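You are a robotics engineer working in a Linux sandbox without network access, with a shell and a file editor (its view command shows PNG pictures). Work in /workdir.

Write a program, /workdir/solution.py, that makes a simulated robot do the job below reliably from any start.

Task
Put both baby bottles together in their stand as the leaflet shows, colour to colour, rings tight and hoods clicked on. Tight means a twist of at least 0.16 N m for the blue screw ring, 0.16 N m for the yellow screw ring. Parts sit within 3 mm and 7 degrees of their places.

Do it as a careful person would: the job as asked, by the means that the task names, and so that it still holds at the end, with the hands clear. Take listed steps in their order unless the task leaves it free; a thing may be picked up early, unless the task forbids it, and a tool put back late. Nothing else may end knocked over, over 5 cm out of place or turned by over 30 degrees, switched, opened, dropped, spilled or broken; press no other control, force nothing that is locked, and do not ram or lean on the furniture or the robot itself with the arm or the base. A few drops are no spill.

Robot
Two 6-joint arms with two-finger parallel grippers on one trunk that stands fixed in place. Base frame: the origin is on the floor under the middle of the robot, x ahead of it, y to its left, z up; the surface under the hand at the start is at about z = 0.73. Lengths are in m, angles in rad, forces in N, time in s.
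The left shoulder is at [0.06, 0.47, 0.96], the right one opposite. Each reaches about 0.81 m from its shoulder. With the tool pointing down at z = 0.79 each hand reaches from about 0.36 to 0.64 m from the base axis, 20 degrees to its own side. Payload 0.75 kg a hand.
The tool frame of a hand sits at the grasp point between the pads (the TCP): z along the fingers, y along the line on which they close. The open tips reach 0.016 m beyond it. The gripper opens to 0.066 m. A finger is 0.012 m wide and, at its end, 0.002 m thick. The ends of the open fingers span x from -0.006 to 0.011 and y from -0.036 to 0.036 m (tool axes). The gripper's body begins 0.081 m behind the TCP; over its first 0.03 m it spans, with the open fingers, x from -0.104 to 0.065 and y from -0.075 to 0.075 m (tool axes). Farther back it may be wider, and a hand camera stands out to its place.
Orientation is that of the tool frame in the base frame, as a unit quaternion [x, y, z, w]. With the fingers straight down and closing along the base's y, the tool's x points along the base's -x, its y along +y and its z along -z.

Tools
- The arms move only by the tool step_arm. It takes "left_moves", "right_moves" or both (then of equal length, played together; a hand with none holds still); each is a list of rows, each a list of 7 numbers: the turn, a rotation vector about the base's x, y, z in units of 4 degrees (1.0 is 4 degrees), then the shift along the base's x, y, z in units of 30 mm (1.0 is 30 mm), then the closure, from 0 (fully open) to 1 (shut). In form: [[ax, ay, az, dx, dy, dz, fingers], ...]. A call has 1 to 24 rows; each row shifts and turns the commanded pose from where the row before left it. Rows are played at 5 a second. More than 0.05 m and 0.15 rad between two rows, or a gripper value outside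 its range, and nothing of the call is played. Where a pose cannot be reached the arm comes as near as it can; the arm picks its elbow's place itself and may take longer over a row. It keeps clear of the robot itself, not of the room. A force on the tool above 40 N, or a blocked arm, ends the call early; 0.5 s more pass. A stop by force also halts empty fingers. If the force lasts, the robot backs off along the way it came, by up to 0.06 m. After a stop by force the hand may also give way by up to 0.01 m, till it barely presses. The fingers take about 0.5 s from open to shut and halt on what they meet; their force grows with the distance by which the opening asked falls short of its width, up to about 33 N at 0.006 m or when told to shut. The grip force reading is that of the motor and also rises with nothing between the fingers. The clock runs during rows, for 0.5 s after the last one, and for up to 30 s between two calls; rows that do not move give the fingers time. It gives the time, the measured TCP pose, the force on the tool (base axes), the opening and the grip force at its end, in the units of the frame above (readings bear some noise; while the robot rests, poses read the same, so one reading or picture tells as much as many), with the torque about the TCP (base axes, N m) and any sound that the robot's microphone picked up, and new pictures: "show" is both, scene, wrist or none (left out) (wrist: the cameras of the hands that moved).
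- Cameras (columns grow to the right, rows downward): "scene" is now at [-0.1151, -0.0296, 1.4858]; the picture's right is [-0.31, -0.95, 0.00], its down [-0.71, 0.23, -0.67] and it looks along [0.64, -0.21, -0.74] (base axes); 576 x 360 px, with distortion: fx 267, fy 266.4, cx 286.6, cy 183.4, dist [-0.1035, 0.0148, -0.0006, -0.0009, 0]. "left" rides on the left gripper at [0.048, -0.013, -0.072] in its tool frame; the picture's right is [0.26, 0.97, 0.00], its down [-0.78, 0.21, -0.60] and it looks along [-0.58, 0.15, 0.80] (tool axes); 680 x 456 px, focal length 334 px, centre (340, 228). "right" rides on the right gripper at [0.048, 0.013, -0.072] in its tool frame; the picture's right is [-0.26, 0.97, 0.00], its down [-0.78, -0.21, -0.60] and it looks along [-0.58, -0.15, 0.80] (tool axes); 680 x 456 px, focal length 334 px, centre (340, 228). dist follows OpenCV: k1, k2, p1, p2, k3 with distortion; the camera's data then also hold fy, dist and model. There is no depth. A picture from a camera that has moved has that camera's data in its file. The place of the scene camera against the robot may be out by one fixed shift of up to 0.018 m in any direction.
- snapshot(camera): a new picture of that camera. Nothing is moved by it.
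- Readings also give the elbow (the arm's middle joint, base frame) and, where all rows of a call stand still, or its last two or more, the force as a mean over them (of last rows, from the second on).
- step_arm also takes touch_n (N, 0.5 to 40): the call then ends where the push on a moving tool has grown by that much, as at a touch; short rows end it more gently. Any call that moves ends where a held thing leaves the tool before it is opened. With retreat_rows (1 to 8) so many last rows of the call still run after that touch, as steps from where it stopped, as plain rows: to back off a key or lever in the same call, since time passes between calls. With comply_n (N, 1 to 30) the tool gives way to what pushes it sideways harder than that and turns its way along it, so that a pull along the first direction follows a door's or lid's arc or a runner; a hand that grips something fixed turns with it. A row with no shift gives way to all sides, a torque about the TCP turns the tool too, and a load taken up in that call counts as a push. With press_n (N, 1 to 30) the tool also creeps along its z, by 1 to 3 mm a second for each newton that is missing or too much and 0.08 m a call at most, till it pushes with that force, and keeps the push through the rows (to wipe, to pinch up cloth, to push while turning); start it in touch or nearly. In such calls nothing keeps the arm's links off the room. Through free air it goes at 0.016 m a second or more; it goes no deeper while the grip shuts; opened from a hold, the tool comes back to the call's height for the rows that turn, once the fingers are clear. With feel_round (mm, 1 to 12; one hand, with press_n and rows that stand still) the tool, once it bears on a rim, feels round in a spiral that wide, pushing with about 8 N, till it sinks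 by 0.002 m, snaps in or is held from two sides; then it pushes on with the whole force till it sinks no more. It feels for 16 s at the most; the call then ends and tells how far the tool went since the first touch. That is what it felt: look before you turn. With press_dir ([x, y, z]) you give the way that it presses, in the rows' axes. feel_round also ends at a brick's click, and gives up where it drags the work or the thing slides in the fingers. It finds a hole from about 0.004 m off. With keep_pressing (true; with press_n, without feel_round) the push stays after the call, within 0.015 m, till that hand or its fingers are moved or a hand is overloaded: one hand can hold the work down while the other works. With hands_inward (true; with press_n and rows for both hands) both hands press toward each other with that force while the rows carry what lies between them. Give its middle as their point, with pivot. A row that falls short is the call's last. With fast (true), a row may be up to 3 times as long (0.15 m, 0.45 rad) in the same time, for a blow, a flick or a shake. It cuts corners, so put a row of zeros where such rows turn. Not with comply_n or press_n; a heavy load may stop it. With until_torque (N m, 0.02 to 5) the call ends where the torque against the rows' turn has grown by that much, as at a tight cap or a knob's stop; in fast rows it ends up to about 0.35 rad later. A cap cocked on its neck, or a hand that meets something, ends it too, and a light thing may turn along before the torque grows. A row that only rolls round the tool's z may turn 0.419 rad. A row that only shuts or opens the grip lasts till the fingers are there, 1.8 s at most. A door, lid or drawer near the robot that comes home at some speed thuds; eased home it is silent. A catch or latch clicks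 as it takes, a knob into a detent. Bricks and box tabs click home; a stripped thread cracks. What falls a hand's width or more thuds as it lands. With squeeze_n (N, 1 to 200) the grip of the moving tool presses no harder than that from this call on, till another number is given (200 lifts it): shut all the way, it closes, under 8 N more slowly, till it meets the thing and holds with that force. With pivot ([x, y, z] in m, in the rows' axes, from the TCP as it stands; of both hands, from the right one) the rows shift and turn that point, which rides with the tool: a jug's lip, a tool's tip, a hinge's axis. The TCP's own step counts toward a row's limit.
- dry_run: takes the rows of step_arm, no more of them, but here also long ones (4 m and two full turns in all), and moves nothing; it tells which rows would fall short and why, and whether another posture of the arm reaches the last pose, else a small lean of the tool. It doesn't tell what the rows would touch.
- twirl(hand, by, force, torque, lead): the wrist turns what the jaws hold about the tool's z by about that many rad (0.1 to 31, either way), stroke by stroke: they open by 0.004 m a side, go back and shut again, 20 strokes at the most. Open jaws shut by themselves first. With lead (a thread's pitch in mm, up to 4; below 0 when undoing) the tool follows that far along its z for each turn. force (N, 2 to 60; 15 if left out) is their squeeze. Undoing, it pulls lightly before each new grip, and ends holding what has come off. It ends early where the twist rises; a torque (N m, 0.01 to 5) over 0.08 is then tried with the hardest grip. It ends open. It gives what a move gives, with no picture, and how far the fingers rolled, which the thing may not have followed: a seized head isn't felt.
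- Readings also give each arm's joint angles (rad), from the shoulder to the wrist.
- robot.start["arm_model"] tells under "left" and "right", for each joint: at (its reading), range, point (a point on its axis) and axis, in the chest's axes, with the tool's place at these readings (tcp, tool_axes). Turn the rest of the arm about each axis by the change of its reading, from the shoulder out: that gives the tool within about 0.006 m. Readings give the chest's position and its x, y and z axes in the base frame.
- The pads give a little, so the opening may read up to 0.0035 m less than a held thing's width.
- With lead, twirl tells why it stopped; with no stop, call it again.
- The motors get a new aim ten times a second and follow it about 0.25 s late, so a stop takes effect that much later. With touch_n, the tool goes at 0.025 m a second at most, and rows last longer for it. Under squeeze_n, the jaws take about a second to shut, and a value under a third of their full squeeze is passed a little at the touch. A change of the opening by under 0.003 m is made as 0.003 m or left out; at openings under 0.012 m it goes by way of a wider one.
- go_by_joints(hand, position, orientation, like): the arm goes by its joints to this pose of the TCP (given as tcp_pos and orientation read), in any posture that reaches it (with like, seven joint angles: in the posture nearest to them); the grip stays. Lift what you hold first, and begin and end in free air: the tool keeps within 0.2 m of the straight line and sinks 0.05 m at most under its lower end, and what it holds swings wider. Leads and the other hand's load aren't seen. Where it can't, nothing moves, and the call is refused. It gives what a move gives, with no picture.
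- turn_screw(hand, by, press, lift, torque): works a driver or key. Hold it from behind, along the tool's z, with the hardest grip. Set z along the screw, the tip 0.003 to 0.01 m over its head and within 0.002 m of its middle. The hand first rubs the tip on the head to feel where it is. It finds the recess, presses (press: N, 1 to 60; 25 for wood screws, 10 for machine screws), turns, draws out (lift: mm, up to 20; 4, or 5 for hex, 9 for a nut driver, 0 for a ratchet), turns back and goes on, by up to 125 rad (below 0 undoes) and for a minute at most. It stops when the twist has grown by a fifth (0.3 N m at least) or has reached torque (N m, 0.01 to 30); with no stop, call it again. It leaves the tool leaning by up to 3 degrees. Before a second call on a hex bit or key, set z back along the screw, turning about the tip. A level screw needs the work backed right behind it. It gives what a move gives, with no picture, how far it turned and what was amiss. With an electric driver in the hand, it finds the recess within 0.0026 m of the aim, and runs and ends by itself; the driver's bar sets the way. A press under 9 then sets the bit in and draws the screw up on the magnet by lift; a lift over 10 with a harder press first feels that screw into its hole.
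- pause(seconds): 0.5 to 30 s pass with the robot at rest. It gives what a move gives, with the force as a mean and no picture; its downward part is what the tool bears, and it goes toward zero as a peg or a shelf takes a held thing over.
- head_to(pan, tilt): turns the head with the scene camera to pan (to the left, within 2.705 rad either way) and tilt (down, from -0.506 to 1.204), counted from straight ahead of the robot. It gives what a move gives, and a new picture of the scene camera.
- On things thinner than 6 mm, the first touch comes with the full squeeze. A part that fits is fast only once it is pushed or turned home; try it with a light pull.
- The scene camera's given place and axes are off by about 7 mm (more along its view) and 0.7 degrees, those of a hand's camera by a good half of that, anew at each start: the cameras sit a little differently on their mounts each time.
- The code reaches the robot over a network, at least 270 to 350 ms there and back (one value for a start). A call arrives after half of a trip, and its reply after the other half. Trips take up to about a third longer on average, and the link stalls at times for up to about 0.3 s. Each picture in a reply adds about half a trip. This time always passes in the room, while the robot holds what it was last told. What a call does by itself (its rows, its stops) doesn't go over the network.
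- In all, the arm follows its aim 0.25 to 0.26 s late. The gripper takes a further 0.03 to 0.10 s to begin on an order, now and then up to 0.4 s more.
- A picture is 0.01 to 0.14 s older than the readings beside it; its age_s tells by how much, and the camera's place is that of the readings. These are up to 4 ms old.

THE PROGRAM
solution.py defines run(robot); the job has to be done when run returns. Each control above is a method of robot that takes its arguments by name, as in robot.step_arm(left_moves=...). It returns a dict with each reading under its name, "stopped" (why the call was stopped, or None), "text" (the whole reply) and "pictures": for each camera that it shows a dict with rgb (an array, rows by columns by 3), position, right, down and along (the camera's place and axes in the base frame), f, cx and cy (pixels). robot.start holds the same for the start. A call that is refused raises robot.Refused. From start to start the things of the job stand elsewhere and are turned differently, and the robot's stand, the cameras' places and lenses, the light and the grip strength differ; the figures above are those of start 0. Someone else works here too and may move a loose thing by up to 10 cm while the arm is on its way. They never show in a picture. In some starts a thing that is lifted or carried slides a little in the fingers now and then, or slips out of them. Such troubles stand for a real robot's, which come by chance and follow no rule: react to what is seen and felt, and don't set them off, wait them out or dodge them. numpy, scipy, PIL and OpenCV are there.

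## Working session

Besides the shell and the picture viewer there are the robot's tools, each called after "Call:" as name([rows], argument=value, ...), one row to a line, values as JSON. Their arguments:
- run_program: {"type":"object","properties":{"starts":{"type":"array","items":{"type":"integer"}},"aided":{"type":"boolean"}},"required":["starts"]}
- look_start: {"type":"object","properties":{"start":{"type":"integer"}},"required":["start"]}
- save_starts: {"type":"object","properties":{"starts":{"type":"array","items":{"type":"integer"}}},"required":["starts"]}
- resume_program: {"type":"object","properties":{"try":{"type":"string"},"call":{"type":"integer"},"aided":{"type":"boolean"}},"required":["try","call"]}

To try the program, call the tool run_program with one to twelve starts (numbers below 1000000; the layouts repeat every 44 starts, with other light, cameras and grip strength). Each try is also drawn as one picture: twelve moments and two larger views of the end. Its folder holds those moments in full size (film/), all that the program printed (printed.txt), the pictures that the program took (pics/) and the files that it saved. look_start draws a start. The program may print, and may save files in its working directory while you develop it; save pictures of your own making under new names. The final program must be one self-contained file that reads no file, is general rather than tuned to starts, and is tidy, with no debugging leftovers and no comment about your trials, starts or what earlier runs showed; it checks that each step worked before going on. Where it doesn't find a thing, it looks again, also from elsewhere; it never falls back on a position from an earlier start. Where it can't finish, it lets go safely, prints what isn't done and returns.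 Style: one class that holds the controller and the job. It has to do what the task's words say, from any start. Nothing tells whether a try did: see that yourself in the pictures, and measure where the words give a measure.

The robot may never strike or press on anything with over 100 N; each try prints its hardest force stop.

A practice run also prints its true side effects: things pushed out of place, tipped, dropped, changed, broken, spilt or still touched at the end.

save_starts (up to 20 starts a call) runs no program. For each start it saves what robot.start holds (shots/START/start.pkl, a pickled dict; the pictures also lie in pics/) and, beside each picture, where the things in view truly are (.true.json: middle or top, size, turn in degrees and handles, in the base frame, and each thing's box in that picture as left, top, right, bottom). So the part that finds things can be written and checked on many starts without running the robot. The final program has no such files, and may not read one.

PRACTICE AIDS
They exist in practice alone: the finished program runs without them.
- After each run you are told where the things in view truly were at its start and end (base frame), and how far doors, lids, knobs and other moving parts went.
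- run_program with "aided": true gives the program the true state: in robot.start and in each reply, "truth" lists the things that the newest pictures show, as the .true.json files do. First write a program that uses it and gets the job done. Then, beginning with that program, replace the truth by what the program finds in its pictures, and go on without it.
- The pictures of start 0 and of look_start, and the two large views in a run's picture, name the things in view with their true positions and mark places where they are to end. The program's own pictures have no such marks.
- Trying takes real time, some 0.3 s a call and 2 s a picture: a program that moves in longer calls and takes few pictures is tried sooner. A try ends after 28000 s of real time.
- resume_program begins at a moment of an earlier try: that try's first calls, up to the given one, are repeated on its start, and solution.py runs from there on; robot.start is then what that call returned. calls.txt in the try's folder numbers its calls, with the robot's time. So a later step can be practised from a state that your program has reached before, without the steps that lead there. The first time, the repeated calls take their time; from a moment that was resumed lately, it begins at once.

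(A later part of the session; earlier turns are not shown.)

```bash
cd /workdir; for r in runs/04[6-9]* runs/05[0-7]*; do echo "## $r $(wc -l < $r/notes.txt) $(wc -l < $r/printed.txt)"; done; for r in 047 050 053 056; do echo "#### $r"; d=$(ls -d runs/${r}_*); awk '/^def resume/{f=1} f' $d/solution.py | tail -n +8 | cut -c1-200; grep -vE "settle|stand|confirm" $d/notes.txt | tail -45 | cut -c1-150; done
```

```text
## runs/046_start28 106 0
## runs/047_start28  19
## runs/048_start28 21 3
## runs/049_start28 45 3
## runs/050_start28 126 0
## runs/051_start28 35 14
## runs/052_start28 70 0
## runs/053_start28 80 0
## runs/054_start28 158 0
## runs/055_start28 28 11
## runs/056_start28 59 18
## runs/057_start28 69 0
#### 047
def run(robot):
    J = BottleJob(robot); J.__dict__.update(pickle.load(open(STATE, "rb"))[1]); J.calls=0
    hand=HAND_; arm=J.arms[hand]; arm.closure=1.0
    grasp=grasp_of(HOLDS['collar'],LEAN); foot=J.stacks[COL].p
    T=J.tool(hand); spin=turn_of(T[1]@grasp[1].T)[2]
    q=lambda s: J.joints_for(hand,compose((foot+0.0995*UP,about_z(spin-np.radians(s))),grasp))
    arm.aim=J.command_for(hand,q(0),26)
    for angles,press in SEQ:
        J.follow(hand,[q(a) for a in angles],press=press,show='wrist'); r=J.reading; J.truth=r['truth']
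        te=[x for x in J.truth if x['name']=='bottle teat' and np.linalg.norm(np.subtract(x['centre'],foot)[:2])<.02]; R=_true(J,'ring',COL,0)
        print(angles[-1],press,r[hand+'_ft_force'],r[hand+'_ft_torque'],f'z {J.tool(hand)[0][2]*1000:.1f}',J.true_ring(COL)[:62],R['centre'],R['tilt'],te and (te[0]['centre'],te[0]['yaw'],te[0]['tilt'
STATE='/workdir/runs/045_start28/dbg/0451_stand.pkl'; HAND_='right'; LEAN=0; COL='yellow'
SEQ=[([0],26),([8],26),([8],15),([16],15),([16],6),([24],6),([24],26),([16],26),([8],26),([0],26),([-8],26),([-16],26),([-8],26),([0],26),([8],26),([16],26),([24],26),([32],26),([40],26)]
#### 050
def run(robot):
    J = BottleJob(robot); J.__dict__.update(pickle.load(open('/workdir/runs/045_start28/dbg/cp_359.pkl', "rb")))
    J.__dict__.update(pickle.load(open(sorted(__import__('glob').glob('/workdir/runs/049_start28/dbg/0*_stand.pkl'))[-1], "rb"))[1])
    st=J.stacks['blue']; hand='right'; g=grasp_of(HOLDS['collar'],.4); foot=st.p
    P=lambda s,h:compose((foot+h*UP,about_z(s)),g)
    def go(s,press,tag=''):
        J.follow(hand,[J.joints_for(hand,P(s,.1005))],press=press,show='wrist')
        r=J.reading; J.truth=r['truth']; R=_true(J,'ring','blue',0); te=_true(J,'teat','tan',foot+.13*UP)
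        J.note(f"{s:.2f} P{press} Fz {r[hand+'_ft_force'][2]} T {r[hand+'_ft_torque'][2]} TL {r['left_ft_torque'][2]} z {J.tool(hand)[0][2]*1000:.1f} {J.true_ring('blue')[5:62]} {R and (R['centre'],R[
        return r[hand+'_ft_torque'][2]
    J.arms[hand].aim=forward(hand,J.joints(hand)-SAG); J.rise(hand,.03)
    J.settle(hand,P(.8,.1005),within=.0012,level=.0016); J.note(str(J.grip(hand,1.0,squeeze_n=200)))
    s=.8
    for press in (0,0,20,0):
        J.note('back')
        while s<1.55:
            s+=.1; go(s,press)
        J.note('forward'); n=0
        while n<2 and s>.3:
            s-=.05; n+=go(s,press)>.5
0.0462
back
forward
back
forward
back
forward
back
forward
#### 053
def passes(self, hand, path, heights, friction):
    self.n=getattr(self,'n',0)+1
    if self.n<=3: return OLD(self, hand, path, heights, friction)
    if self.n==4: return OLD(self, hand, path[:12], heights[:12]+.001, friction)[0], False
    def rel():
        self.follow(hand, [], rest=1, show='wrist'); self.truth=self.reading['truth']
        a,b=_true(self,'ring',COL,0),_true(self,'bottle',COL,0)
        r=(a['yaw']-b['yaw'])%360
        self.tot=getattr(self,'tot',680); self.tot+=((REL0-r-self.tot+180)%360)-180 if not hasattr(self,'guess') else ((REL0-r-self.guess+180)%360)-180+self.guess-self.tot
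        return self.tot
    def run_(idx,step,press,limit):
        out=[]; n=0
        for k in range(0,len(idx),step):
            self.follow(hand,[path[i] for i in idx[k:k+step]],press=press); T=self.reading[hand+'_ft_torque'][2]; out.append(int(round(abs(T)*100))); i=idx[k:k+step][-1]
            n=n+1 if abs(T)>limit else 0
            if n>=2: break
        return i,out
    self.follow(hand,path[:1]*4,press=[6,13,20,26]); i=0; self.note(f'start {rel()}')
    for step,press in PLAN:
        self.guess=780
        i,out=run_(list(range(i+1,len(path))),step,press,.27); self.note(f'fwd step {step} P{press} -> {rel():.0f}  {out}')
        self.guess=720
        i,out=run_(list(range(i-1,-1,-1)),4,28,9); self.note(f'      back -> {rel():.0f}  {out}')
    raise SystemExit
OLD=BottleJob.stroke; BottleJob.stroke=passes
def run(robot):
    resume(robot, CP)
CP='/workdir/runs/045_start28/dbg/cp_396.pkl'; COL='yellow'; REL0=250; PLAN=[(3,26),(1,26)]*10
      turn 30 F [4.2, 4.3, 25.7] T [-0.04, 0.07, 0.15] w 0.0463 p [ 456.7 -129.4  881.1]
      gripped 0.0464 32.7
      turn 15 F [-4.6, -2.6, 24.3] T [-0.08, -0.1, 0.15] w 0.0464 p [ 456.4 -123.8  882.6]
      gripped 0.0467 33.2
start 682.0
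fwd step 3 P26 -> 713  [9, 38, 39]
      back -> 705  [39, 42, 15]
fwd step 1 P26 -> 712  [32, 31]
      back -> 711  [37]
fwd step 3 P26 -> 713  [30, 32]
      back -> 713  [36, 37]
fwd step 1 P26 -> 732  [16, 15, 34, 36]
      back -> 732  [40]
fwd step 3 P26 -> 732  [35, 35]
      back -> 731  [38, 39]
fwd step 1 P26 -> 732  [39, 37]
      back -> 732  [36]
fwd step 3 P26 -> 732  [35, 38]
      back -> 731  [39, 37]
fwd step 1 P26 -> 732  [34, 36]
      back -> 732  [30]
fwd step 3 P26 -> 732  [36, 32]
      back -> 730  [42, 16]
fwd step 1 P26 -> 732  [34, 36]
      back -> 729  [18]
fwd step 3 P26 -> 732  [39, 37]
      back -> 731  [41, 42]
fwd step 1 P26 -> 732  [35, 35]
      back -> 731  [40]
fwd step 3 P26 -> 732  [43, 36]
      back -> 732  [37, 41]
fwd step 1 P26 -> 732  [39, 36]
      back -> 730  [17]
fwd step 3 P26 -> 732  [30, 35]
      back -> 731  [39, 36]
fwd step 1 P26 -> 732  [43, 37]
      back -> 731  [42]
fwd step 3 P26 -> 732  [36, 34]
      back -> 716  [17, 16]
fwd step 1 P26 -> 732  [16, 11, 31, 36]
      back -> 732  [40]
fwd step 3 P26 -> 732  [37, 36]
      back -> 730  [37, 15]
fwd step 1 P26 -> 732  [42, 36]
      back -> 730  [17]
#### 056
def run(robot):
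    J = BottleJob(robot); J.__dict__.update(pickle.load(open(CP, "rb")))
    J.review(); stack=J.stacks[COL]; hand,grasp,spins=J.plan_stroke(stack); lean=np.pi-tilt_of(grasp[1])
    S=SimpleNamespace(tot=0.0,foot=stack.p)
    pose=lambda s,h,g=grasp:compose((S.foot+h*UP,about_z(s)),g)
    H=lambda a:np.maximum(RING_HOME,.107-np.asarray(a)/120e3)
    def look(guess):
        v=J.hand_view(hand); J.find_stand([v]); S.foot=stack.p
        a,b=_true(J,'ring',COL,0),_true(J,'bottle',COL,0); t=_true(J,'teat','tan',stack.p+.13*UP)
        S.tot=guess+((REL0-(a['yaw']-b['yaw'])-guess+180)%360)-180
        stack.pieces[-1]=(*stack.pieces[-1][:2],float(H(S.tot))*UP)
        ring=make_thing('ring',COL,stack.p+H(S.tot)*UP); teat=make_thing('teat','tan',stack.p+.1058*UP); keep=J.things; J.things=[ring,teat]
        set_prior(ring,[.002,.002,.002],.002); J.fit([v],[ring],spans=(8,5,3,2))
        teat.p=ring.p+(.1058-H(S.tot))*UP; set_prior(teat,[.002,.002,.0001],.002); J.fit([v],[teat],spans=(5,3,2)); J.things=keep
        return f"{S.tot:.0f} teat {(t['yaw']-b['yaw'])%360:.0f} ecc {np.round((teat.p-ring.p)[:2]*1000,1)}"
    def above(s,h):
        T=J.tool(hand); now=turn_of(T[1]@grasp[1].T)[2]; now=np.clip(now,spins[-1],spins[0])
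        J.follow(hand,[J.joints_for(hand,pose(x,h)) for x in np.linspace(now,s,2+int(abs(s-now)/.135))])
    def stroke(ss,fine,press=26):
        h=H(S.tot); above(ss[0],h+.024); J.settle(hand,pose(ss[0],h),within=.0012,level=.0016); J.close_on(hand,HOLDS['collar'],pose(ss[0],h),UP,3)
        path=[J.joints_for(hand,pose(s,H(S.tot+np.degrees(ss[0]-s))-.0015)) for s in ss]
        J.follow(hand,path[:1]*4,press=press*np.arange(1,5)/4); out=[]; n=0
        for k in range(1,len(path),fine or 30):
            i=min(k+(fine or 30),len(path))-1
            J.follow(hand,path[k:i+1],press=press); T=J.reading[hand+'_ft_torque'][2]; out.append(int(round(T*100)))
            n=n+1 if T>.28 else 0
            if n>=2: break
        J.follow(hand,[path[i]]*3,press=press*np.array([2,1,0])/3); J.grip(hand,0.0); J.rise(hand,.02); above(spins[0],h+.024)
        J.note(f"@ stroke {look(S.tot+np.degrees(ss[0]-ss[i])*.7)} {out} {'CAUGHT' if n>=2 else ''}"); return n>=2
    def twiddle():
        g=grasp_of(HOLDS['nipple'],lean); s=spins[0]
        J.settle(hand,pose(s,.1058,g),within=.001); w=J.grip(hand,1.0,squeeze_n=6)
        J.follow(hand,[J.joints_for(hand,pose(s-d,.1058,g)) for d in (.1,.2,.3)],rest=1); J.grip(hand,0.0); above(spins[0],H(S.tot)+.024)
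        J.note(f"@    twiddle {w} {look(S.tot)}")
    J.make_way_for(hand); J.find_stand(J.look_beside(hand,pose(np.median(spins),RING_HOME+.06))); S.foot=stack.p
    J.travel(hand,pose(spins[0],.157)); above(spins[0],.131); J.note('@ '+look(0))
    while S.tot<500: stroke(spins,0,20)

    ss=np.median(spins)+np.arange(18,-19,-1)*.135
    def tot(guess):
        J.follow(hand,[],rest=1,show='wrist'); J.truth=J.reading['truth']
        a,b=_true(J,'ring',COL,0),_true(J,'bottle',COL,0)
        S.tot=guess+((REL0-(a['yaw']-b['yaw'])-guess+180)%360)-180; return S.tot
    h=H(S.tot); above(spins[0],h+.024); J.follow(hand,[J.joints_for(hand,pose(x,h+.024)) for x in ss[5::-1]])
    J.settle(hand,pose(ss[0],h),within=.0012,level=.0016); J.close_on(hand,HOLDS['collar'],pose(ss[0],h),UP,3)
    path=[J.joints_for(hand,pose(s,H(596+np.degrees(ss[0]-s))-.0015)) for s in ss]
    for P,step in PLAN:
        J.follow(hand,path[:1]*2,press=P); out=[]; n=0; t0=S.tot
        first=int((690-t0)/7.7); J.follow(hand,path[1:first+1],press=P)
        for k in range(first+1,len(path),step):
            i=min(k+step,len(path))-1; p=P if t0+7.7*i<800 else max(P,18)
            J.follow(hand,path[k:i+1],press=p); T=J.reading[hand+'_ft_torque'][2]; out.append(int(round(T*100)))
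            n=n+1 if T>max(.18,.05+.009*p) else 0
            if n>=2: break
        J.note(f"@ P{P} step {step} from {t0:.0f} to {tot(780):.0f} (hand {t0+7.73*i:.0f}) {out}")
        for tries in range(5):
            J.follow(hand,[path[i]]*2+path[i::-1],press=np.r_[20,24,np.where(np.arange(i+1)<10,25,16)]); a=S.tot; J.note(f"@      back {tot(700):.0f} (hand {a-7.73*i:.0f}) F {J.reading[hand+'_ft_force
            if S.tot<630: break
            J.follow(hand,path[:1]*3,press=[18,8,0]); J.grip(hand,0.0); i=int((S.tot-596)/7.7)
            J.rise(hand,.02); J.follow(hand,[J.joints_for(hand,pose(x,h+.024)) for x in ss[:i+1]]); hh=H(S.tot)
            J.settle(hand,pose(ss[i],hh),within=.0012,level=.0016); J.close_on(hand,HOLDS['collar'],pose(ss[i],hh),UP,3); J.follow(hand,[path[i]]*2,press=[7,14])
CP='/workdir/runs/045_start28/dbg/cp_396.pkl'; COL='yellow'; REL0=250; PLAN=[(12,3),(22,3),(8,3),(17,3)]*4
@ 0 teat 293 ecc [-0.2 -0.4]
      gripped 0.0463 32.7
@ stroke 199 teat 292 ecc [-0.7 -0.1] [13] 
      gripped 0.0463 32.7
@ stroke 397 teat 293 ecc [-1.1 -0.2] [15] 
      gripped 0.0463 33.1
@ stroke 596 teat 292 ecc [-1.  -0.5] [14] 
      gripped 0.0468 32.7
@ P12 step 3 from 596 to 851 (hand 874) [11, 13, 11, 9, 17, 19, 21, 30]
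@      back 585 (hand 573) F [2.0, 3.9, 22.7] z 880.8
@ P22 step 3 from 585 to 848 (hand 863) [14, 10, 11, 18, 11, 15, 16, 19]
@      back 583 (hand 570) F [2.8, 3.6, 22.1] z 881.0
@ P8 step 3 from 583 to 844 (hand 861) [13, 8, 14, 15, 13, 15, 16, 22]
@      back 576 (hand 566) F [2.2, 3.7, 24.4] z 881.1
@ P17 step 3 from 576 to 842 (hand 854) [19, 13, 15, 13, 16, 16, 19, 20]
@      back 573 (hand 564) F [2.7, 3.4, 24.9] z 881.0
@ P12 step 3 from 573 to 838 (hand 851) [13, 12, 15, 15, 20, 19, 18]
@      back 569 (hand 560) F [1.5, 3.1, 23.9] z 880.9
@ P22 step 3 from 569 to 840 (hand 847) [14, 9, 13, 16, 14, 13, 22]
@      back 572 (hand 562) F [3.1, 4.4, 24.3] z 881.2
@ P8 step 3 from 572 to 839 (hand 850) [14, 11, 11, 11, 15, 18, 23]
@      back 571 (hand 561) F [2.5, 4.7, 25.1] z 881.3
@ P17 step 3 from 571 to 841 (hand 849) [9, 12, 15, 16, 14, 17, 21]
@      back 773 (hand 563) F [3.7, 3.0, 21.7] z 879.5
      gripped 0.0461 33.0
@      back 773 (hand 603) F [4.6, 5.8, 19.7] z 879.8
      gripped 0.0466 33.0
@      back 773 (hand 603) F [2.5, 2.6, 20.5] z 879.9
      gripped 0.0466 33.0
@      back 773 (hand 603) F [2.2, 1.7, 20.9] z 879.7
      gripped 0.0467 32.5
@      back 773 (hand 603) F [3.5, 3.7, 21.3] z 879.6
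      gripped 0.0463 32.6
@ P12 step 3 from 773 to 773 (hand 742) [29, 25]bash: runs/047_start28/notes.txt: No such file or directory
grep: runs/047_start28/notes.txt: No such file or directory
```

```bash
cd /workdir; ls; wc -l dev/p1.py dev/p2.py dev/p3.py; ls runs | tail -5
```

```text
dev
dev_bak_1
dev_bak_2
dev_bak_3
dev_bak_4
dev_bak_5
dev_bak_6
pics
runs
shots
solution.py
start0
tmp
  499 dev/p1.py
  464 dev/p2.py
  583 dev/p3.py
 1546 total
060_start17
060_start4
060_start8
061_start8
062_start8
```

```bash
cd /workdir; cat dev/p3.py
```

```text
    def confirms(self, view, thing):
        """Whether the picture shows the thing in its place, or can't show it."""
        match = match_edges(view, thing, self.things, 4)
        self.note(f"      confirm {thing.name} {match and (match.confirmed, match.expected)}")  #D
        return match is None or match.expected < 15 or match.confirmed > 0.45 * match.expected

    def find_stand(self, views, anywhere=False):
        """Fits the stand with all that stands in it, then each bottle in its socket; tells whether it was found."""
        stand, things = self.stand, self.things
        whole = make_thing("stand", "white", np.r_[stand.p[:2], BOARD_Z], stand.R)
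        whole.pieces[1:1] = [(shape, shade, offset + SOCKET_AT[colour])
                             for colour, stack in self.stacks.items() for shape, shade, offset in stack.pieces]
        self.things = [self.board] + self.others(stand, *self.stacks.values(), *(arm.load for arm in self.arms.values()))
        share = self.refine(whole, views, [0.006, 0.006, 0.0005], 0.002)
        found = share > 0.58 or anywhere and self.search(whole, views, 0.55)
        self.things = things
        self.note(f"      stand {share:.2f} {found} moved {np.round((whole.p - stand.p) * 1000, 1)} yaw {np.degrees(turn_of(whole.R)[2]):.1f}")  #D
        if found:
            stand.p, stand.R = whole.p, about_z(turn_of(whole.R)[2])
            for colour, stack in self.stacks.items():
                stack.p, stack.R = stand.p + stand.R @ SOCKET_AT[colour], np.eye(3)
                set_prior(stack, [0.0008, 0.0008, 0.0002], 0.001)
                self.fit(views, [stack], spans=(5, 3, 2))
        self.sketch(views[0], "stand")  #D
        self.sketch(views[-1], "stand")  #D
        return found

    def check_stand(self, views):
        if not self.find_stand(views):
            raise RuntimeError("the stand isn't where it was")

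    def review(self):
        """Checks from the head that all things are where they were, and looks for those that aren't."""
        for hand in self.arms:
            self.park(hand)
        scene = self.scene_view()
        for part in self.loose:
            if self.knows(part) and not self.confirms(scene, part):
                self.forget(part)
        if not self.confirms(scene, self.stand):
            self.find_stand([scene], anywhere=True)
            self.check_stand(self.study(self.stand.p))
        missing = [part for part in self.loose if not self.knows(part)]
        self.search_missing([scene])
        self.note(f"   missing {[part.name for part in missing]}") if missing else None  #D
        for part in missing:
            self.forget(part)
        for part in missing:
            if not self.knows(part):
                self.search_missing(self.study(np.r_[middle_of(part)[:2], BOARD_Z + 0.02]))

    def study(self, p, count=3):
        """Pictures of a place from several sides, by the nearer hand."""
        return self.look_around(min(self.arms, key=lambda hand: np.linalg.norm(SHOULDER[hand] - p)), [p] * count)

    def hunt(self, part, colour):
        """Looks for a missing part in its seat, then all over the table; tells whether it is in its seat."""
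        if self.on_seat(part, colour, self.study(self.seat(part, colour))):
            return True
        for place in [np.array([x, y, BOARD_Z]) for y in (-0.1, -0.32, 0.12, -0.55, 0.35) for x in (0.28, 0.54)]:
            if not self.knows(part):
                self.search_missing(self.study(place, 2))
        if not self.knows(part):
            raise RuntimeError(f"the {part.name} wasn't found")
        return False

    # Planning

    def seat(self, part, colour):
        foot = self.stacks[colour].p if colour in self.stacks else self.stand.p + self.stand.R @ SOCKET_AT[colour]
        return foot + PARTS[part.kind].seat * UP

    def part_for(self, kind, colour):
        parts = [part for part in self.loose if part.kind == kind and part.colour in (colour, "tan")]
        return max(parts, key=lambda part: (self.knows(part), part.p @ self.stand.R @ SOCKET_AT[colour]))

    def grips(self, part):
        """Each hand, grasp and hold for a part; from its foot's side the fingers can take it only where it is widest."""
        return [(hand, grasp_of(hold, lean), hold) for hand in self.arms for hold in map(HOLDS.get, PARTS[part.kind].holds)
                for lean in LEANS if abs(lean) < 1.5 or hold.width > 2 * part.shape.radius - 0.001]

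    def held_grip(self, hand):
        """The grip that a hand has; fingers that came lower than planned are no reason to reject a place."""
        arm = self.arms[hand]
        return hand, raised(arm.grasp, max(0, arm.taken_at - arm.grasp[0][2])), arm.hold

    def efforts(self, grips, frame, obstacles):
        """For each grip of a part that has this pose, the least effort, and the pose spun about its axis for that."""
        costs, frames = np.full(len(grips), 3.0), [None] * len(grips)
        for turned in (spun(frame, spin) for spin in SPINS):
            for i, (hand, grasp, hold) in enumerate(grips):
                if turned[1][2] @ grasp[1][:, 2] < -0.2:
                    cost = hold.bother + self.effort(hand, compose(turned, grasp), 0.085, obstacles, costs[i] - hold.bother)
                    if cost < costs[i]:
                        costs[i], frames[i] = cost, turned
        return np.where(costs < 3, costs, np.inf), frames

    def foresee(self, part):
        """What will stand in the way when it is this part's turn."""
        kinds = list(PARTS)[:list(PARTS).index(part.kind) + 1]
        towers = [make_thing("bottle", colour, self.stand.p + self.stand.R @ at) for colour, at in SOCKET_AT.items()]
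        for tower in towers:
            tower.pieces = [(SHAPES[kind], tower.colour, PARTS[kind].seat * UP) for kind in kinds]
        return towers + [thing for thing in self.others(part) if thing.kind not in kinds[:-1]]

    def hemmed_in(self, part):
        """Whether a part can be gripped much better now than at its turn."""
        if part.shifted > 1 or not self.knows(part):
            return False
        now, later = (min(self.efforts(self.grips(part), (part.p, part.R), obstacles)[0])
                      for obstacles in (self.others(part), self.foresee(part)))
        return later > max(0.65, now + 0.2)

    def spots(self, part, lying):
        """Poses on free parts of the board, near both arms, in which to set a part down."""
        grid = [self.board.p + self.board.R @ (x, y, BOARD_Z - TABLE_Z) for x in np.linspace(-0.115, 0.115, 13)
                for y in np.linspace(-0.245, 0.245, 25)]
        room = [min(distance_to(thing, np.array([p + 0.005 * UP])) for thing in self.others(part)) for p in grid]
        remote = [max(np.linalg.norm((p - shoulder)[:2]) for shoulder in SHOULDER.values()) for p in grid]
        order = np.argsort(np.array(remote) - 2 * np.minimum(room, 0.09))
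        frames = []
        for i in order:
            if len(frames) < 18 and room[i] > 0.046 and all(np.linalg.norm(grid[i] - p) > 0.035 for p, _ in frames):
                frames.append((np.r_[grid[i][:2], BOARD_Z], np.eye(3)))
        for i in [i for i in order if lying and room[i] > 0.04 + part.shape.height / 2][:8:4]:
            for axes in (about_z(a) @ about_y(tilt) for tilt in PARTS[part.kind].rests if tilt < 3 for a in SPINS[::2]):
                foot = grid[i][:2] - axes[:2, 2] * part.shape.height / 2
                frames.append((np.r_[foot, BOARD_Z - (part.shape.hull @ axes[2]).min()], axes))
        return frames

    def plan(self, part, colour, early, holder=None):
        """The next move: a grip, the part's pose as it is picked up or put down, and whether that is its seat.

        A part goes by way of the board where no single grip serves well, or where it is too early for its seat."""
        grips, seat = self.grips(part), self.seat(part, colour)
        count, around_seat = len(grips), self.others(part, self.stacks.get(colour))
        if holder:
            first = np.r_[np.full(count, np.inf), 0]
            grips.append(self.held_grip(holder))
        else:
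            first, starts = self.efforts(grips, (part.p, part.R), around_seat if part.p[2] > 0.8 else self.others(part))
        onward, ends = self.efforts(grips, (seat, np.eye(3)), around_seat)
        onward[[hold.bother > 0 for _, _, hold in grips]] = np.inf
        rest = onward + (np.inf if early else 0)
        if min(first + rest) > RELAY_EFFORT + 0.6:
            lying = not any(cost < 1.5 and tilt_of(grasp[1]) > 2.1 for cost, (_, grasp, _) in zip(first, grips))
            obstacles = self.others(part) + (self.foresee(part)[:2] if early else [])
            tables = [self.efforts(grips, spot, obstacles) for spot in self.spots(part, lying)]
            for costs, frames in tables * 2:
                detour = costs + RELAY_EFFORT + min((costs + onward)[:count])
                ends = [new if better else old for new, old, better in zip(frames, ends, detour < rest)]
                rest, onward = np.minimum(rest, detour), np.minimum(onward, detour)
        i = np.argmin(first + rest)
        if first[i] + rest[i] == np.inf:
            raise RuntimeError(f"no grip brings the {part.name} to its place")
        self.note(f"   plan {part.name}->{colour} {grips[i][0]} lean {np.pi - tilt_of(grips[i][1][1]):.2f} low {grips[i][2].low} cost {first[i]:.2f}+{rest[i]:.2f} from {np.round(part.p, 3)} to {np.round(ends[i][0], 3)} tilt {tilt_of(ends[i][1]):.2f} early {early}")  #D
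        return grips[i], (ends if holder else starts)[i], ends[i][0] is seat

    def plan_stroke(self, stack):
        """The hand, the grasp and the run of headings that turn a ring farthest with the least lean."""
        strokes = []
        for hand in self.arms:
            spins = bearing(hand, stack.p) + np.radians(np.arange(13, -14, -1) * ROW_TURN)
            for lean in np.arange(0, 0.85, 0.1):
                grasp = grasp_of(HOLDS["collar"], lean)
                costs = np.array([self.effort(hand, compose((stack.p + RING_HOME * UP, about_z(spin)), grasp), 0.04,
                                              self.others(stack), lean ** 2 + 0.55) for spin in spins])
                able = np.flatnonzero(costs < np.inf)
                for run in np.split(able, np.flatnonzero(np.diff(able) > 1) + 1):
                    if len(run) > 6:
                        strokes.append((2 * lean ** 2 + 7 / len(run), hand, grasp, spins[run]))
        if not strokes:
            raise RuntimeError("no hand can turn the ring")
        return min(strokes, key=lambda stroke: stroke[0])[1:]

    # Handling

    def lower(self, hand, pose, height, beyond=0.0, lag=0.0047):
        """Comes down to a pose from that far above it in short stages; tells whether the hand kept up within the lag."""
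        stages = [raised(pose, h) for h in np.linspace(height, 0.002, 2 + int(height / 0.014))]
        for above, below in zip(stages, stages[1:]):
            self.follow(hand, self.line(hand, below, 0.003, above))
            miss = self.trim(hand, below, gain=0)
            self.note(f"      lower {(below[0][2] - pose[0][2]) * 1000:.0f} miss {np.round(miss * 1000, 1)} F {self.reading[hand + '_ft_force']} w {self.reading[hand + '_gripper_width']}")  #D
            if miss[2] < -lag:
                return False
            self.trim(hand, below, gain=0.6 if miss[2] > -0.55 * lag else 0)
        self.follow(hand, self.line(hand, raised(pose, -beyond), 0.003, stages[-1]), rest=1)
        self.note(f"      lowered miss {np.round((pose[0] - self.tool(hand)[0]) * 1000, 1)} F {self.reading[hand + '_ft_force']} w {self.reading[hand + '_gripper_width']}")  #D
        return True

    def rise(self, hand, height):
        self.follow(hand, self.line(hand, raised(self.tool(hand), height), 0.008), rest=1)

    def let_go(self, hand):
        """Takes the weight off the hand, opens it and lifts it clear of what it held."""
        arm, tool = self.arms[hand], self.tool(hand)
        part, arm.load = arm.load, None
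        self.follow(hand, self.line(hand, tool))
        self.grip(hand, 0.0)
        if part:
            (part.p, part.R), part.squash = compose(tool, invert(arm.grasp)), np.ones(3)
            self.rise(hand, highest(part) + 0.04 - tool[0][2])

    def holds(self, hand):
        return self.reading[hand + "_gripper_width"] > 0.3 * self.arms[hand].hold.width

    def inspect(self, hand):
        """Measures how the held part sits in the fingers; gives the picture."""
        arm, view = self.arms[hand], self.hand_view(hand)
        part, kind, tool = arm.load, PARTS[arm.load.kind], self.tool(hand, view.q)
        if not self.holds(hand):
            raise RuntimeError(f"the {part.name} slipped out of the fingers")
        if part.kind in SOFT:
            dent = max(0, arm.hold.width - self.reading[hand + "_gripper_width"] - 0.0004)
            part.squash[1] = 1 - min(dent, 0.006) / HOLDS[kind.holds[0]].width
        share = 0.0
        for slide, swing in ((0, 0), (0.005, 0), (0, 2.5), (0, -2.5), (0.01, 0), (0.016, 0), (0.023, 0)):
            if share < 0.8:
                part.p, part.R = raised(compose((tool[0], tool[1] @ about_y(swing * kind.sway)), invert(arm.grasp)), -slide)
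                fitted = self.refine(part, [view], [0.003, 0.0005, 0.003], [0.004, kind.sway])
                if not share or fitted > share + 0.05:
                    share, best = fitted, (part.p, part.R)
        part.p, part.R = best
        self.note(f"      held {share:.2f} w {self.reading[hand + '_gripper_width']} foot {np.round(invert(arm.grasp)[0] * 1000, 1)} -> {np.round(compose(invert(tool), (part.p, part.R))[0] * 1000, 1)} axis {np.round(arm.grasp[1][2], 3)} -> {np.round(tool[1].T @ part.R[:, 2], 3)}")  #D
        self.sketch(view, "held", part)  #D
        if share < 0.58:
            raise RuntimeError(f"the {part.name} isn't seen clearly in the fingers")
        arm.grasp, view.held = compose(invert((part.p, part.R)), tool), [SimpleNamespace(**vars(part))]
        return view

    def check_hold(self, hand):
        arm = self.arms[hand]
        if arm.grasp[0][2] - arm.taken_at > PARTS[arm.load.kind].slack:
            raise RuntimeError(f"the {arm.load.name} slid in the fingers")

    def confirm_near(self, thing, views):
        """Corrects the pose of a thing that should be about where it was."""
        before, flat = (thing.p, thing.R), tilt_of(thing.R) < 0.03
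        share = self.refine(thing, views, [0.005, 0.005, 0.0005] if flat else 0.004, 0.002 if flat else 0.05)
        self.note(f"      near {thing.name} {share:.2f} moved {np.round((thing.p - before[0]) * 1000, 1)}")  #D
        self.sketch(views[-1], "near")  #D
        if share < 0.5:
            thing.p, thing.R = before
            raise RuntimeError(f"the {thing.name} isn't where it was")

    def close_on(self, hand, hold, pose, axis, tries):
        """Shuts the fingers, again a little up or down the axis while they catch the wrong width."""
< truncated lines 250-306 >
...taken."""
        arm = self.arms[hand]
        part, kind, self.sounds, aside = arm.load, PARTS[arm.load.kind], "", 0

        def pose(height):
            return compose((self.seat(part, colour) + aside + height * UP, axes), arm.grasp)

        def lined_up(height, within, tilt):
            miss = part.p - self.seat(part, colour) - aside - height * UP
            self.note(f"      lined up {height} {np.round(miss * 1000, 1)} tilt {tilt_of(part.R):.3f} {self.true_offset(part, colour)}")  #D
            return np.linalg.norm(miss[:2]) < within and abs(miss[2]) < 0.0033 and tilt_of(part.R) < tilt

        def hover(height, within):
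            self.settle(hand, pose(height), invert(arm.grasp)[0], within)
            views.append(self.inspect(hand))
            return self.find_stand(views[-4:])

        views = self.look_beside(hand, pose(kind.clear))
        self.check_hold(hand)
        seen = self.find_stand(views)
        self.travel(hand, pose(kind.clear + 0.024))
        if not hover(kind.clear, 0.004) and not seen:
            self.check_stand(views[-1:])
        for aim in kind.aims:
            aside = about_z(bearing(hand, part.p))[:, :2] @ aim / 1000
            for _ in range(3):
                hover(kind.gap, kind.within)
                if lined_up(kind.gap, 1.5 * kind.within, 0.05):
                    break
            sunk = self.lower(hand, pose(0), kind.gap, 0.0015)
            if sunk and (part.kind == "ring" or self.inspect(hand) and lined_up(0, 0.005, 0.12)):
                self.let_go(hand)
                return self.on_seat(part, colour, [self.hand_view(hand)]) or self.on_seat(part, colour, self.study(part.p))
            self.rise(hand, 0.012)
            views.clear()
        self.rise(hand, kind.clear)
        raise RuntimeError(f"the {part.name} didn't go into its seat")

    def on_seat(self, part, colour, views):
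        """Whether the pictures show the part in its seat; if so, it joins that bottle."""
        self.forget(part)
        self.things.append(part)
        part.p, part.R = self.seat(part, colour), np.eye(3)
        self.find_stand(views)
        part.p = seat = self.seat(part, colour)
        share = self.refine(part, views, 0.0015, 0.05)
        miss = part.p - seat
        self.note(f"   on seat {share:.2f} {np.round(miss * 1000, 1)} tilt {tilt_of(part.R):.3f} {self.true_offset(part, colour)}")  #D
        self.sketch(views[0], "seat")  #D
        if share < 0.65 or np.linalg.norm(miss[:2]) > 0.0028 or abs(miss[2]) > 0.003 or tilt_of(part.R) > 0.07:
            self.forget(part)
            if len(views) > 1:
                self.search_askew(part, seat, views)
            return False
        self.loose = [other for other in self.loose if other is not part]
        if part.kind == "bottle":
            part.p, part.R = np.r_[middle_of(part)[:2], BOARD_Z + SOCKET_AT[colour][2]], np.eye(3)
            self.stacks[colour] = part
        else:
            self.stacks[colour].pieces.append((part.shape, part.colour, PARTS[part.kind].seat * UP))
            self.forget(part)
        return True

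    def search_askew(self, part, seat, views):
        """Looks for a part that hangs crooked on its seat."""
        fits = []
        for axes in [np.eye(3)] + [about_z(a) @ about_y(tilt) for tilt in (0.3, 0.65, 1.0) for a in SPINS[::3]]:
            part.p, part.R = seat + 0.01 * (UP - axes[:, 2]) + 0.003 * UP, axes
            set_prior(part, 0.008, 0.25)
            fits.append((*self.fit(views, [part], (0.015,), (12, 8, 5, 3, 2)), part.p, part.R))
        share, part.p, part.R = max(fits, key=lambda fit: fit[0])
        self.note(f"   askew {share:.2f} {np.round((part.p - seat) * 1000, 1)} tilt {tilt_of(part.R):.3f}")  #D
        if share > 0.6:
            self.things.append(part)

    # The steps

    def next_part(self, kind, colour):
        """The part to handle now, its bottle's colour, and whether it is only to be moved out of a tight corner."""
        queue = [(self.part_for(*step), step[1], step != (kind, colour)) for step in ORDER[ORDER.index((kind, colour)):]]
        return next((entry for entry in queue if entry[0].kind != kind and self.hemmed_in(entry[0])), queue[0])

    def mount(self, kind, colour):
        """Brings a part to its seat; first moves aside the parts that would be out of reach later."""
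        for _ in range(8):
            self.review()
            for part in self.loose:
                if part.kind == kind and part.colour in (colour, "tan") and not self.knows(part) and self.hunt(part, colour):
                    return
            part, bottle, early = self.next_part(kind, colour)
            part.shifted += early
            if (tilt_of(part.R) > 0.03 or self.near_edge(part.p)) and self.locate(part, self.study(middle_of(part))) < 0.55:
                self.forget(part)
                continue
            (hand, grasp, hold), (part.p, part.R), _ = self.plan(part, bottle, early)
            self.make_way_for(hand)
            self.pick(part, hand, grasp, hold)
            _, frame, seated = self.plan(part, bottle, early, hand)
            if not seated:
                self.set_aside(hand, frame)
                part.shifted += early
            elif self.deliver(hand, colour, frame[1]):
                return
        raise RuntimeError(f"the {colour} bottle's {kind} isn't in its place")

    def ring_is_down(self, stack, views):
        self.check_stand(views)
        shape, colour, offset = stack.pieces.pop()
        ring = make_thing("ring", colour, stack.p + offset)
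        share = self.refine(ring, views, [0.0005, 0.0005, 0.002], 0.002)
        stack.pieces.append((shape, colour, offset))
        self.note(f"   ring {share:.2f} height {offset[2] * 1000:.1f} -> {(ring.p[2] - stack.p[2]) * 1000:.1f} {self.true_ring(colour)}")  #D
        return share < 0.55 or ring.p[2] - stack.p[2] < RING_HOME + 0.0042

    @staticmethod
    def feel_thread(thread, by, push, twist):
        """Keeps count of a ring's turn and sets the way to turn it; tells whether it is tight.

        A ring stalls where the twist nears what the bottle's foot can hold under that push. If it stays so well before
        the thread's end, it has jammed: it is backed off and run down afresh."""
        if thread.way > 0 and thread.turned < FLANGE_FROM and not thread.stalls:
            thread.running.append(twist)
        thread.twist = thread.way * twist - np.median(thread.running)
        stalled = thread.twist > (np.clip(0.0075 * push - 0.05, 0.05, 1.1 * TWIST) if thread.way > 0 else TWIST / 2)
        thread.turned += thread.way * (by - stalled * (by if thread.stalls else ROW_TURN))
        thread.stalls = stalled * (thread.stalls + 1)
        if thread.way < 0 and thread.stalls > 15:
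            thread.way, thread.seat_from = 1, 0
        elif thread.way < 0 and thread.turned < thread.back_to:
            thread.way = 1
        elif thread.way > 0 and thread.stalls > 2 and thread.twist > 1.1 * TWIST:
            if thread.turned > thread.seat_from:
                return True
            print(f"The ring jams after {thread.turned:.0f} degrees and is backed off.")
            thread.way, thread.stalls, thread.jams = -1, 2, thread.jams + 1
            thread.back_to = min(FEEL_FROM - 20 * thread.jams, thread.turned - 120)
            thread.seat_from -= 18
        return False

    def stroke(self, hand, thread, pose, at, last):
        """Turns the gripped ring from one heading toward the first or the last, near home bit by bit.

        Gives the heading at which it ended and whether the ring is tight."""
        way, end, surplus, press, tight = thread.way, last if thread.way > 0 else 0, 5.0, 0.0, False
        thread.turned -= 2 * way  # Lost in the pads.
        path = [self.joints_for(hand, pose(at, thread.turned, -0.0015))]
        while at != end and thread.way == way and not tight:
            free = int((FEEL_FROM - thread.turned) / ROW_TURN) if way > 0 and not thread.stalls else 0
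            rows = np.arange(1, 1 + min(max(2, free), abs(end - at)))
            turned = thread.turned + way * rows * ROW_TURN
            least = np.interp(turned[-1], *PUSH_BY_TURN)
            wanted = min(np.clip(27 + thread.stalls, least, least + 6 * thread.stalls), MOST_FORCE)
            shares = np.r_[[] if press else [0.3, 0.6, 0.9], np.ones(len(rows))]
            path = ([] if press else path * 3) + [self.joints_for(hand, pose(at + way * row, angle, -0.0015))
                                                  for row, angle in zip(rows, turned)]
            at, press = at + way * len(rows), np.clip(wanted - surplus, 3, max(press + 6, 18))
            self.follow(hand, path, press=press * shares)
            force, torque = self.reading[hand + "_ft_force"], self.reading[hand + "_ft_torque"]
            surplus += 0.6 * (max(force[2], np.linalg.norm(force) - MOST_FORCE + wanted) - press - surplus)
            tight = self.feel_thread(thread, len(rows) * ROW_TURN, force[2], torque[2])
            self.note(f"      turn {way * len(rows)} F {force} T {torque} want {wanted:.0f} press {press:.0f} count {thread.turned:.0f} rise {thread.twist:.2f} stalls {thread.stalls}")  #D
        self.follow(hand, path[-1:] * 3, press=press * np.array([2, 1, 0]) / 3)
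        return at, tight

    def tighten(self, colour):
        """Screws a ring down stroke by stroke, always about the same axis, so that the stand doesn't wander."""
        self.review()
        stack, thread = self.stacks[colour], self.threads[colour]
        hand, grasp, spins = self.plan_stroke(stack)
        self.note(f"   stroke {hand} lean {np.pi - tilt_of(grasp[1]):.2f} spins {spins[0]:.2f} {spins[-1]:.2f}")  #D

        def pose(heading, turned, above=0.0):
            return compose((foot + (ring_height(turned) + above) * UP, about_z(spins[heading])), grasp)

        foot, last = stack.p, len(spins) - 1
        self.make_way_for(hand)
        self.check_stand(self.look_beside(hand, pose(last // 2, SEAT_FROM, 0.06)))
        foot, at, tight = stack.p, 4, False
        self.travel(hand, pose(at, thread.turned, 0.05))
        self.settle(hand, pose(at, thread.turned, 0.024), within=0.004)
        while not tight and thread.turned < SEAT_FROM + 500:
            first = 0 if thread.way > 0 else last
            headings = range(at, -1, -1) if thread.way > 0 else range(at, last + 1)
            self.follow(hand, [self.joints_for(hand, pose(heading, thread.turned, 0.024)) for heading in headings])
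            self.check_stand([self.hand_view(hand)])
            self.note(f"   count {thread.turned:.0f} off {np.round((stack.p - foot) * 1000, 1)} {self.true_ring(colour)}")  #D
            if np.linalg.norm((stack.p - foot)[:2]) > 0.004:
                foot = stack.p
            self.settle(hand, pose(first, thread.turned), within=0.0012, level=0.0016)
            self.close_on(hand, HOLDS["collar"], pose(first, thread.turned), UP, 3)
            at, tight = self.stroke(hand, thread, pose, first, last)
            stack.pieces[-1] = (*stack.pieces[-1][:2], ring_height(thread.turned) * UP)
            self.grip(hand, 0.0)
            self.rise(hand, 0.055 if tight else 0.02)
        if not (tight and self.ring_is_down(stack, [self.hand_view(hand)])):
            raise RuntimeError(f"the {colour} ring isn't tight")
        print(f"The {colour} ring is tight after {thread.turned:.0f} degrees, with {thread.twist:.2f} N m more twist than it ran with.")

    def click(self, colour):
        """Presses on a hood's top with the shut fingers till it is heard to snap."""
        self.review()
        stack = self.stacks[colour]
        grips = [(hand, grasp_of(HOLDS["top"], lean), HOLDS["top"]) for hand in self.arms for lean in np.arange(0, 0.85, 0.1)]
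        costs, frames = self.efforts(grips, (stack.p + stack.pieces[-1][2], np.eye(3)), self.others(stack))
        if min(costs) == np.inf:
            raise RuntimeError(f"no hand can press the {colour} hood")
        (hand, grasp, _), (_, axes) = grips[np.argmin(costs)], frames[np.argmin(costs)]
        self.make_way_for(hand)
        self.travel(hand, raised(compose((stack.p + stack.pieces[-1][2], axes), grasp), 0.035))
        self.check_stand([self.hand_view(hand)])
        pose = compose((stack.p + stack.pieces[-1][2], axes), grasp)
        self.grip(hand, 1.0, squeeze_n=200)
        self.settle(hand, raised(pose, 0.008))
        self.lower(hand, pose, 0.008)
        q, force = self.joints_for(hand, pose), 0.0
        while "snap" not in self.sounds and force < 36:
            force += 6
            self.follow(hand, [q] * 3, press=force - np.array([4, 2, 0]))
            self.note(f"      press {force} F {self.reading[hand + '_ft_force']} p {np.round((self.tool(hand)[0] - pose[0]) * 1000, 1)}")  #D
        self.follow(hand, [q] * 4, press=force * np.arange(3, -1, -1) / 4)
        self.rise(hand, 0.04)
        self.grip(hand, 0.0)
        if "snap" not in self.sounds:
            raise RuntimeError(f"the {colour} hood didn't click")
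        self.check_stand([self.hand_view(hand)])

    # The job

    def back_off(self):
        """Sets down what the hands carry, opens them and takes them out of the way."""
        for hand, arm in self.arms.items():
            if arm.load and not self.holds(hand):
                arm.load.squash = np.ones(3)
                self.forget(arm.load)
                arm.load = None
            if arm.load:
                self.unload(hand)
            elif arm.closure:
                self.let_go(hand)
        for hand in self.arms:
            self.park(hand)

    def attempt(self, step, *arguments):
        for failures in range(8):
            try:
                if failures:
                    self.back_off()
                return step(*arguments)
            except (RuntimeError, self.robot.Refused) as trouble:
                print(f"Trouble: {trouble}")
                self.note(f"  !! {trouble} t={self.reading['t']} calls={self.calls}")  #D
        raise RuntimeError("it failed again and again")

    def run(self):
        steps = [("look at the table", self.survey)]
        for kind, colour in ORDER:
            steps.append((f"put the {kind} for the {colour} socket in place", self.mount, kind, colour))
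            if kind == "ring":
                steps.append((f"tighten the {colour} ring", self.tighten, colour))
            if kind == "hood":
                steps.append((f"click the {colour} hood on", self.click, colour))
        try:
            while steps:
                self.checkpoint(steps)  #D
                self.attempt(*steps[0][1:])
                steps.pop(0)
        except RuntimeError:
            print("Not done: " + "; ".join(step[0] for step in steps))
        try:
            self.attempt(self.back_off)
        except RuntimeError:
            print("Not done: clear the hands")
        if not steps:
            print("Both bottles are together in the stand.")


def run(robot):
    BottleJob(robot).run()
```

```bash
cd /workdir; sed -n 245,310p dev/p3.py
```

```text
            thing.p, thing.R = before
            raise RuntimeError(f"the {thing.name} isn't where it was")

    def close_on(self, hand, hold, pose, axis, tries):
        """Shuts the fingers, again a little up or down the axis while they catch the wrong width."""
        for attempt in range(tries):
            if attempt:
                self.grip(hand, 0.0)
                pose = pose[0] + 0.0025 * np.sign(error) * axis, pose[1]
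                self.settle(hand, pose, level=0.0016)
            error = self.grip(hand, 1.0, squeeze_n=hold.squeeze) - hold.width
            self.note(f"      gripped {error + hold.width:.4f} {self.reading[hand + '_finger_force']}")  #D
            if -0.008 < error < 0.002:
                return
            if error < -0.9 * hold.width:
                break
        raise RuntimeError(f"the {hand} hand's fingers didn't close on their part")

    def pick(self, part, hand, grasp, hold):
        arm = self.arms[hand]
        height = highest(part) + 0.034 - compose((part.p, part.R), grasp)[0][2]
        self.travel(hand, raised(compose((part.p, part.R), grasp), height + 0.015))
        self.confirm_near(part, [self.hand_view(hand)])
        pose = compose((part.p, part.R), grasp)
        self.settle(hand, raised(pose, height), within=0.002)
        if not self.lower(hand, pose, height, 0.001, lag=0.009):
            raise RuntimeError(f"the {hand} hand met something over the {part.name}")
        self.close_on(hand, hold, pose, part.R[:, 2], 3 if part.kind == "teat" else 1)
        arm.load, arm.hold, arm.taken_at, arm.origin = part, hold, grasp[0][2], (part.p, part.R)
        arm.grasp = (self.tool(hand)[0] - part.p) @ part.R * [1, 0, 1], grasp[1]
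        self.rise(hand, 0.025)
        self.inspect(hand)
        self.check_hold(hand)

    def set_down(self, hand, frame):
        pose = compose(frame, self.arms[hand].grasp)
        self.settle(hand, raised(pose, 0.025), within=0.004)
        self.lower(hand, pose, 0.025, 0.003)
        self.let_go(hand)

    def set_aside(self, hand, frame):
        part = self.arms[hand].load
        self.travel(hand, raised(compose(frame, self.arms[hand].grasp), 0.05))
        self.inspect(hand)
        self.set_down(hand, frame)
        part.p, part.R = frame

    def unload(self, hand):
        """Sets the held part down by feel, on the nearest good spot or else where it came from."""
        arm = self.arms[hand]
        choices = [(99, arm.origin)]
        for spot in self.spots(arm.load, True):
            (cost,), (frame,) = self.efforts([self.held_grip(hand)], spot, self.others(arm.load))
            choices.append((cost + 2 * tilt_of(spot[1]) + 3 * np.linalg.norm(spot[0] - self.tool(hand)[0]), frame))
        frame = min(choices, key=lambda choice: choice[0])[1]
        self.travel(hand, raised(compose(frame, arm.grasp), 0.04))
        self.set_down(hand, frame)

    def deliver(self, hand, colour, axes):
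        """Lines the held part up over its seat, by eye, and lets it go once it has sunk into it.

        Where it meets a rim it is lifted and tried again, a little aside. A ring that has sunk is never lifted: its thread may have taken."""
        arm = self.arms[hand]
        part, kind, self.sounds, aside = arm.load, PARTS[arm.load.kind], "", 0

        def pose(height):
```

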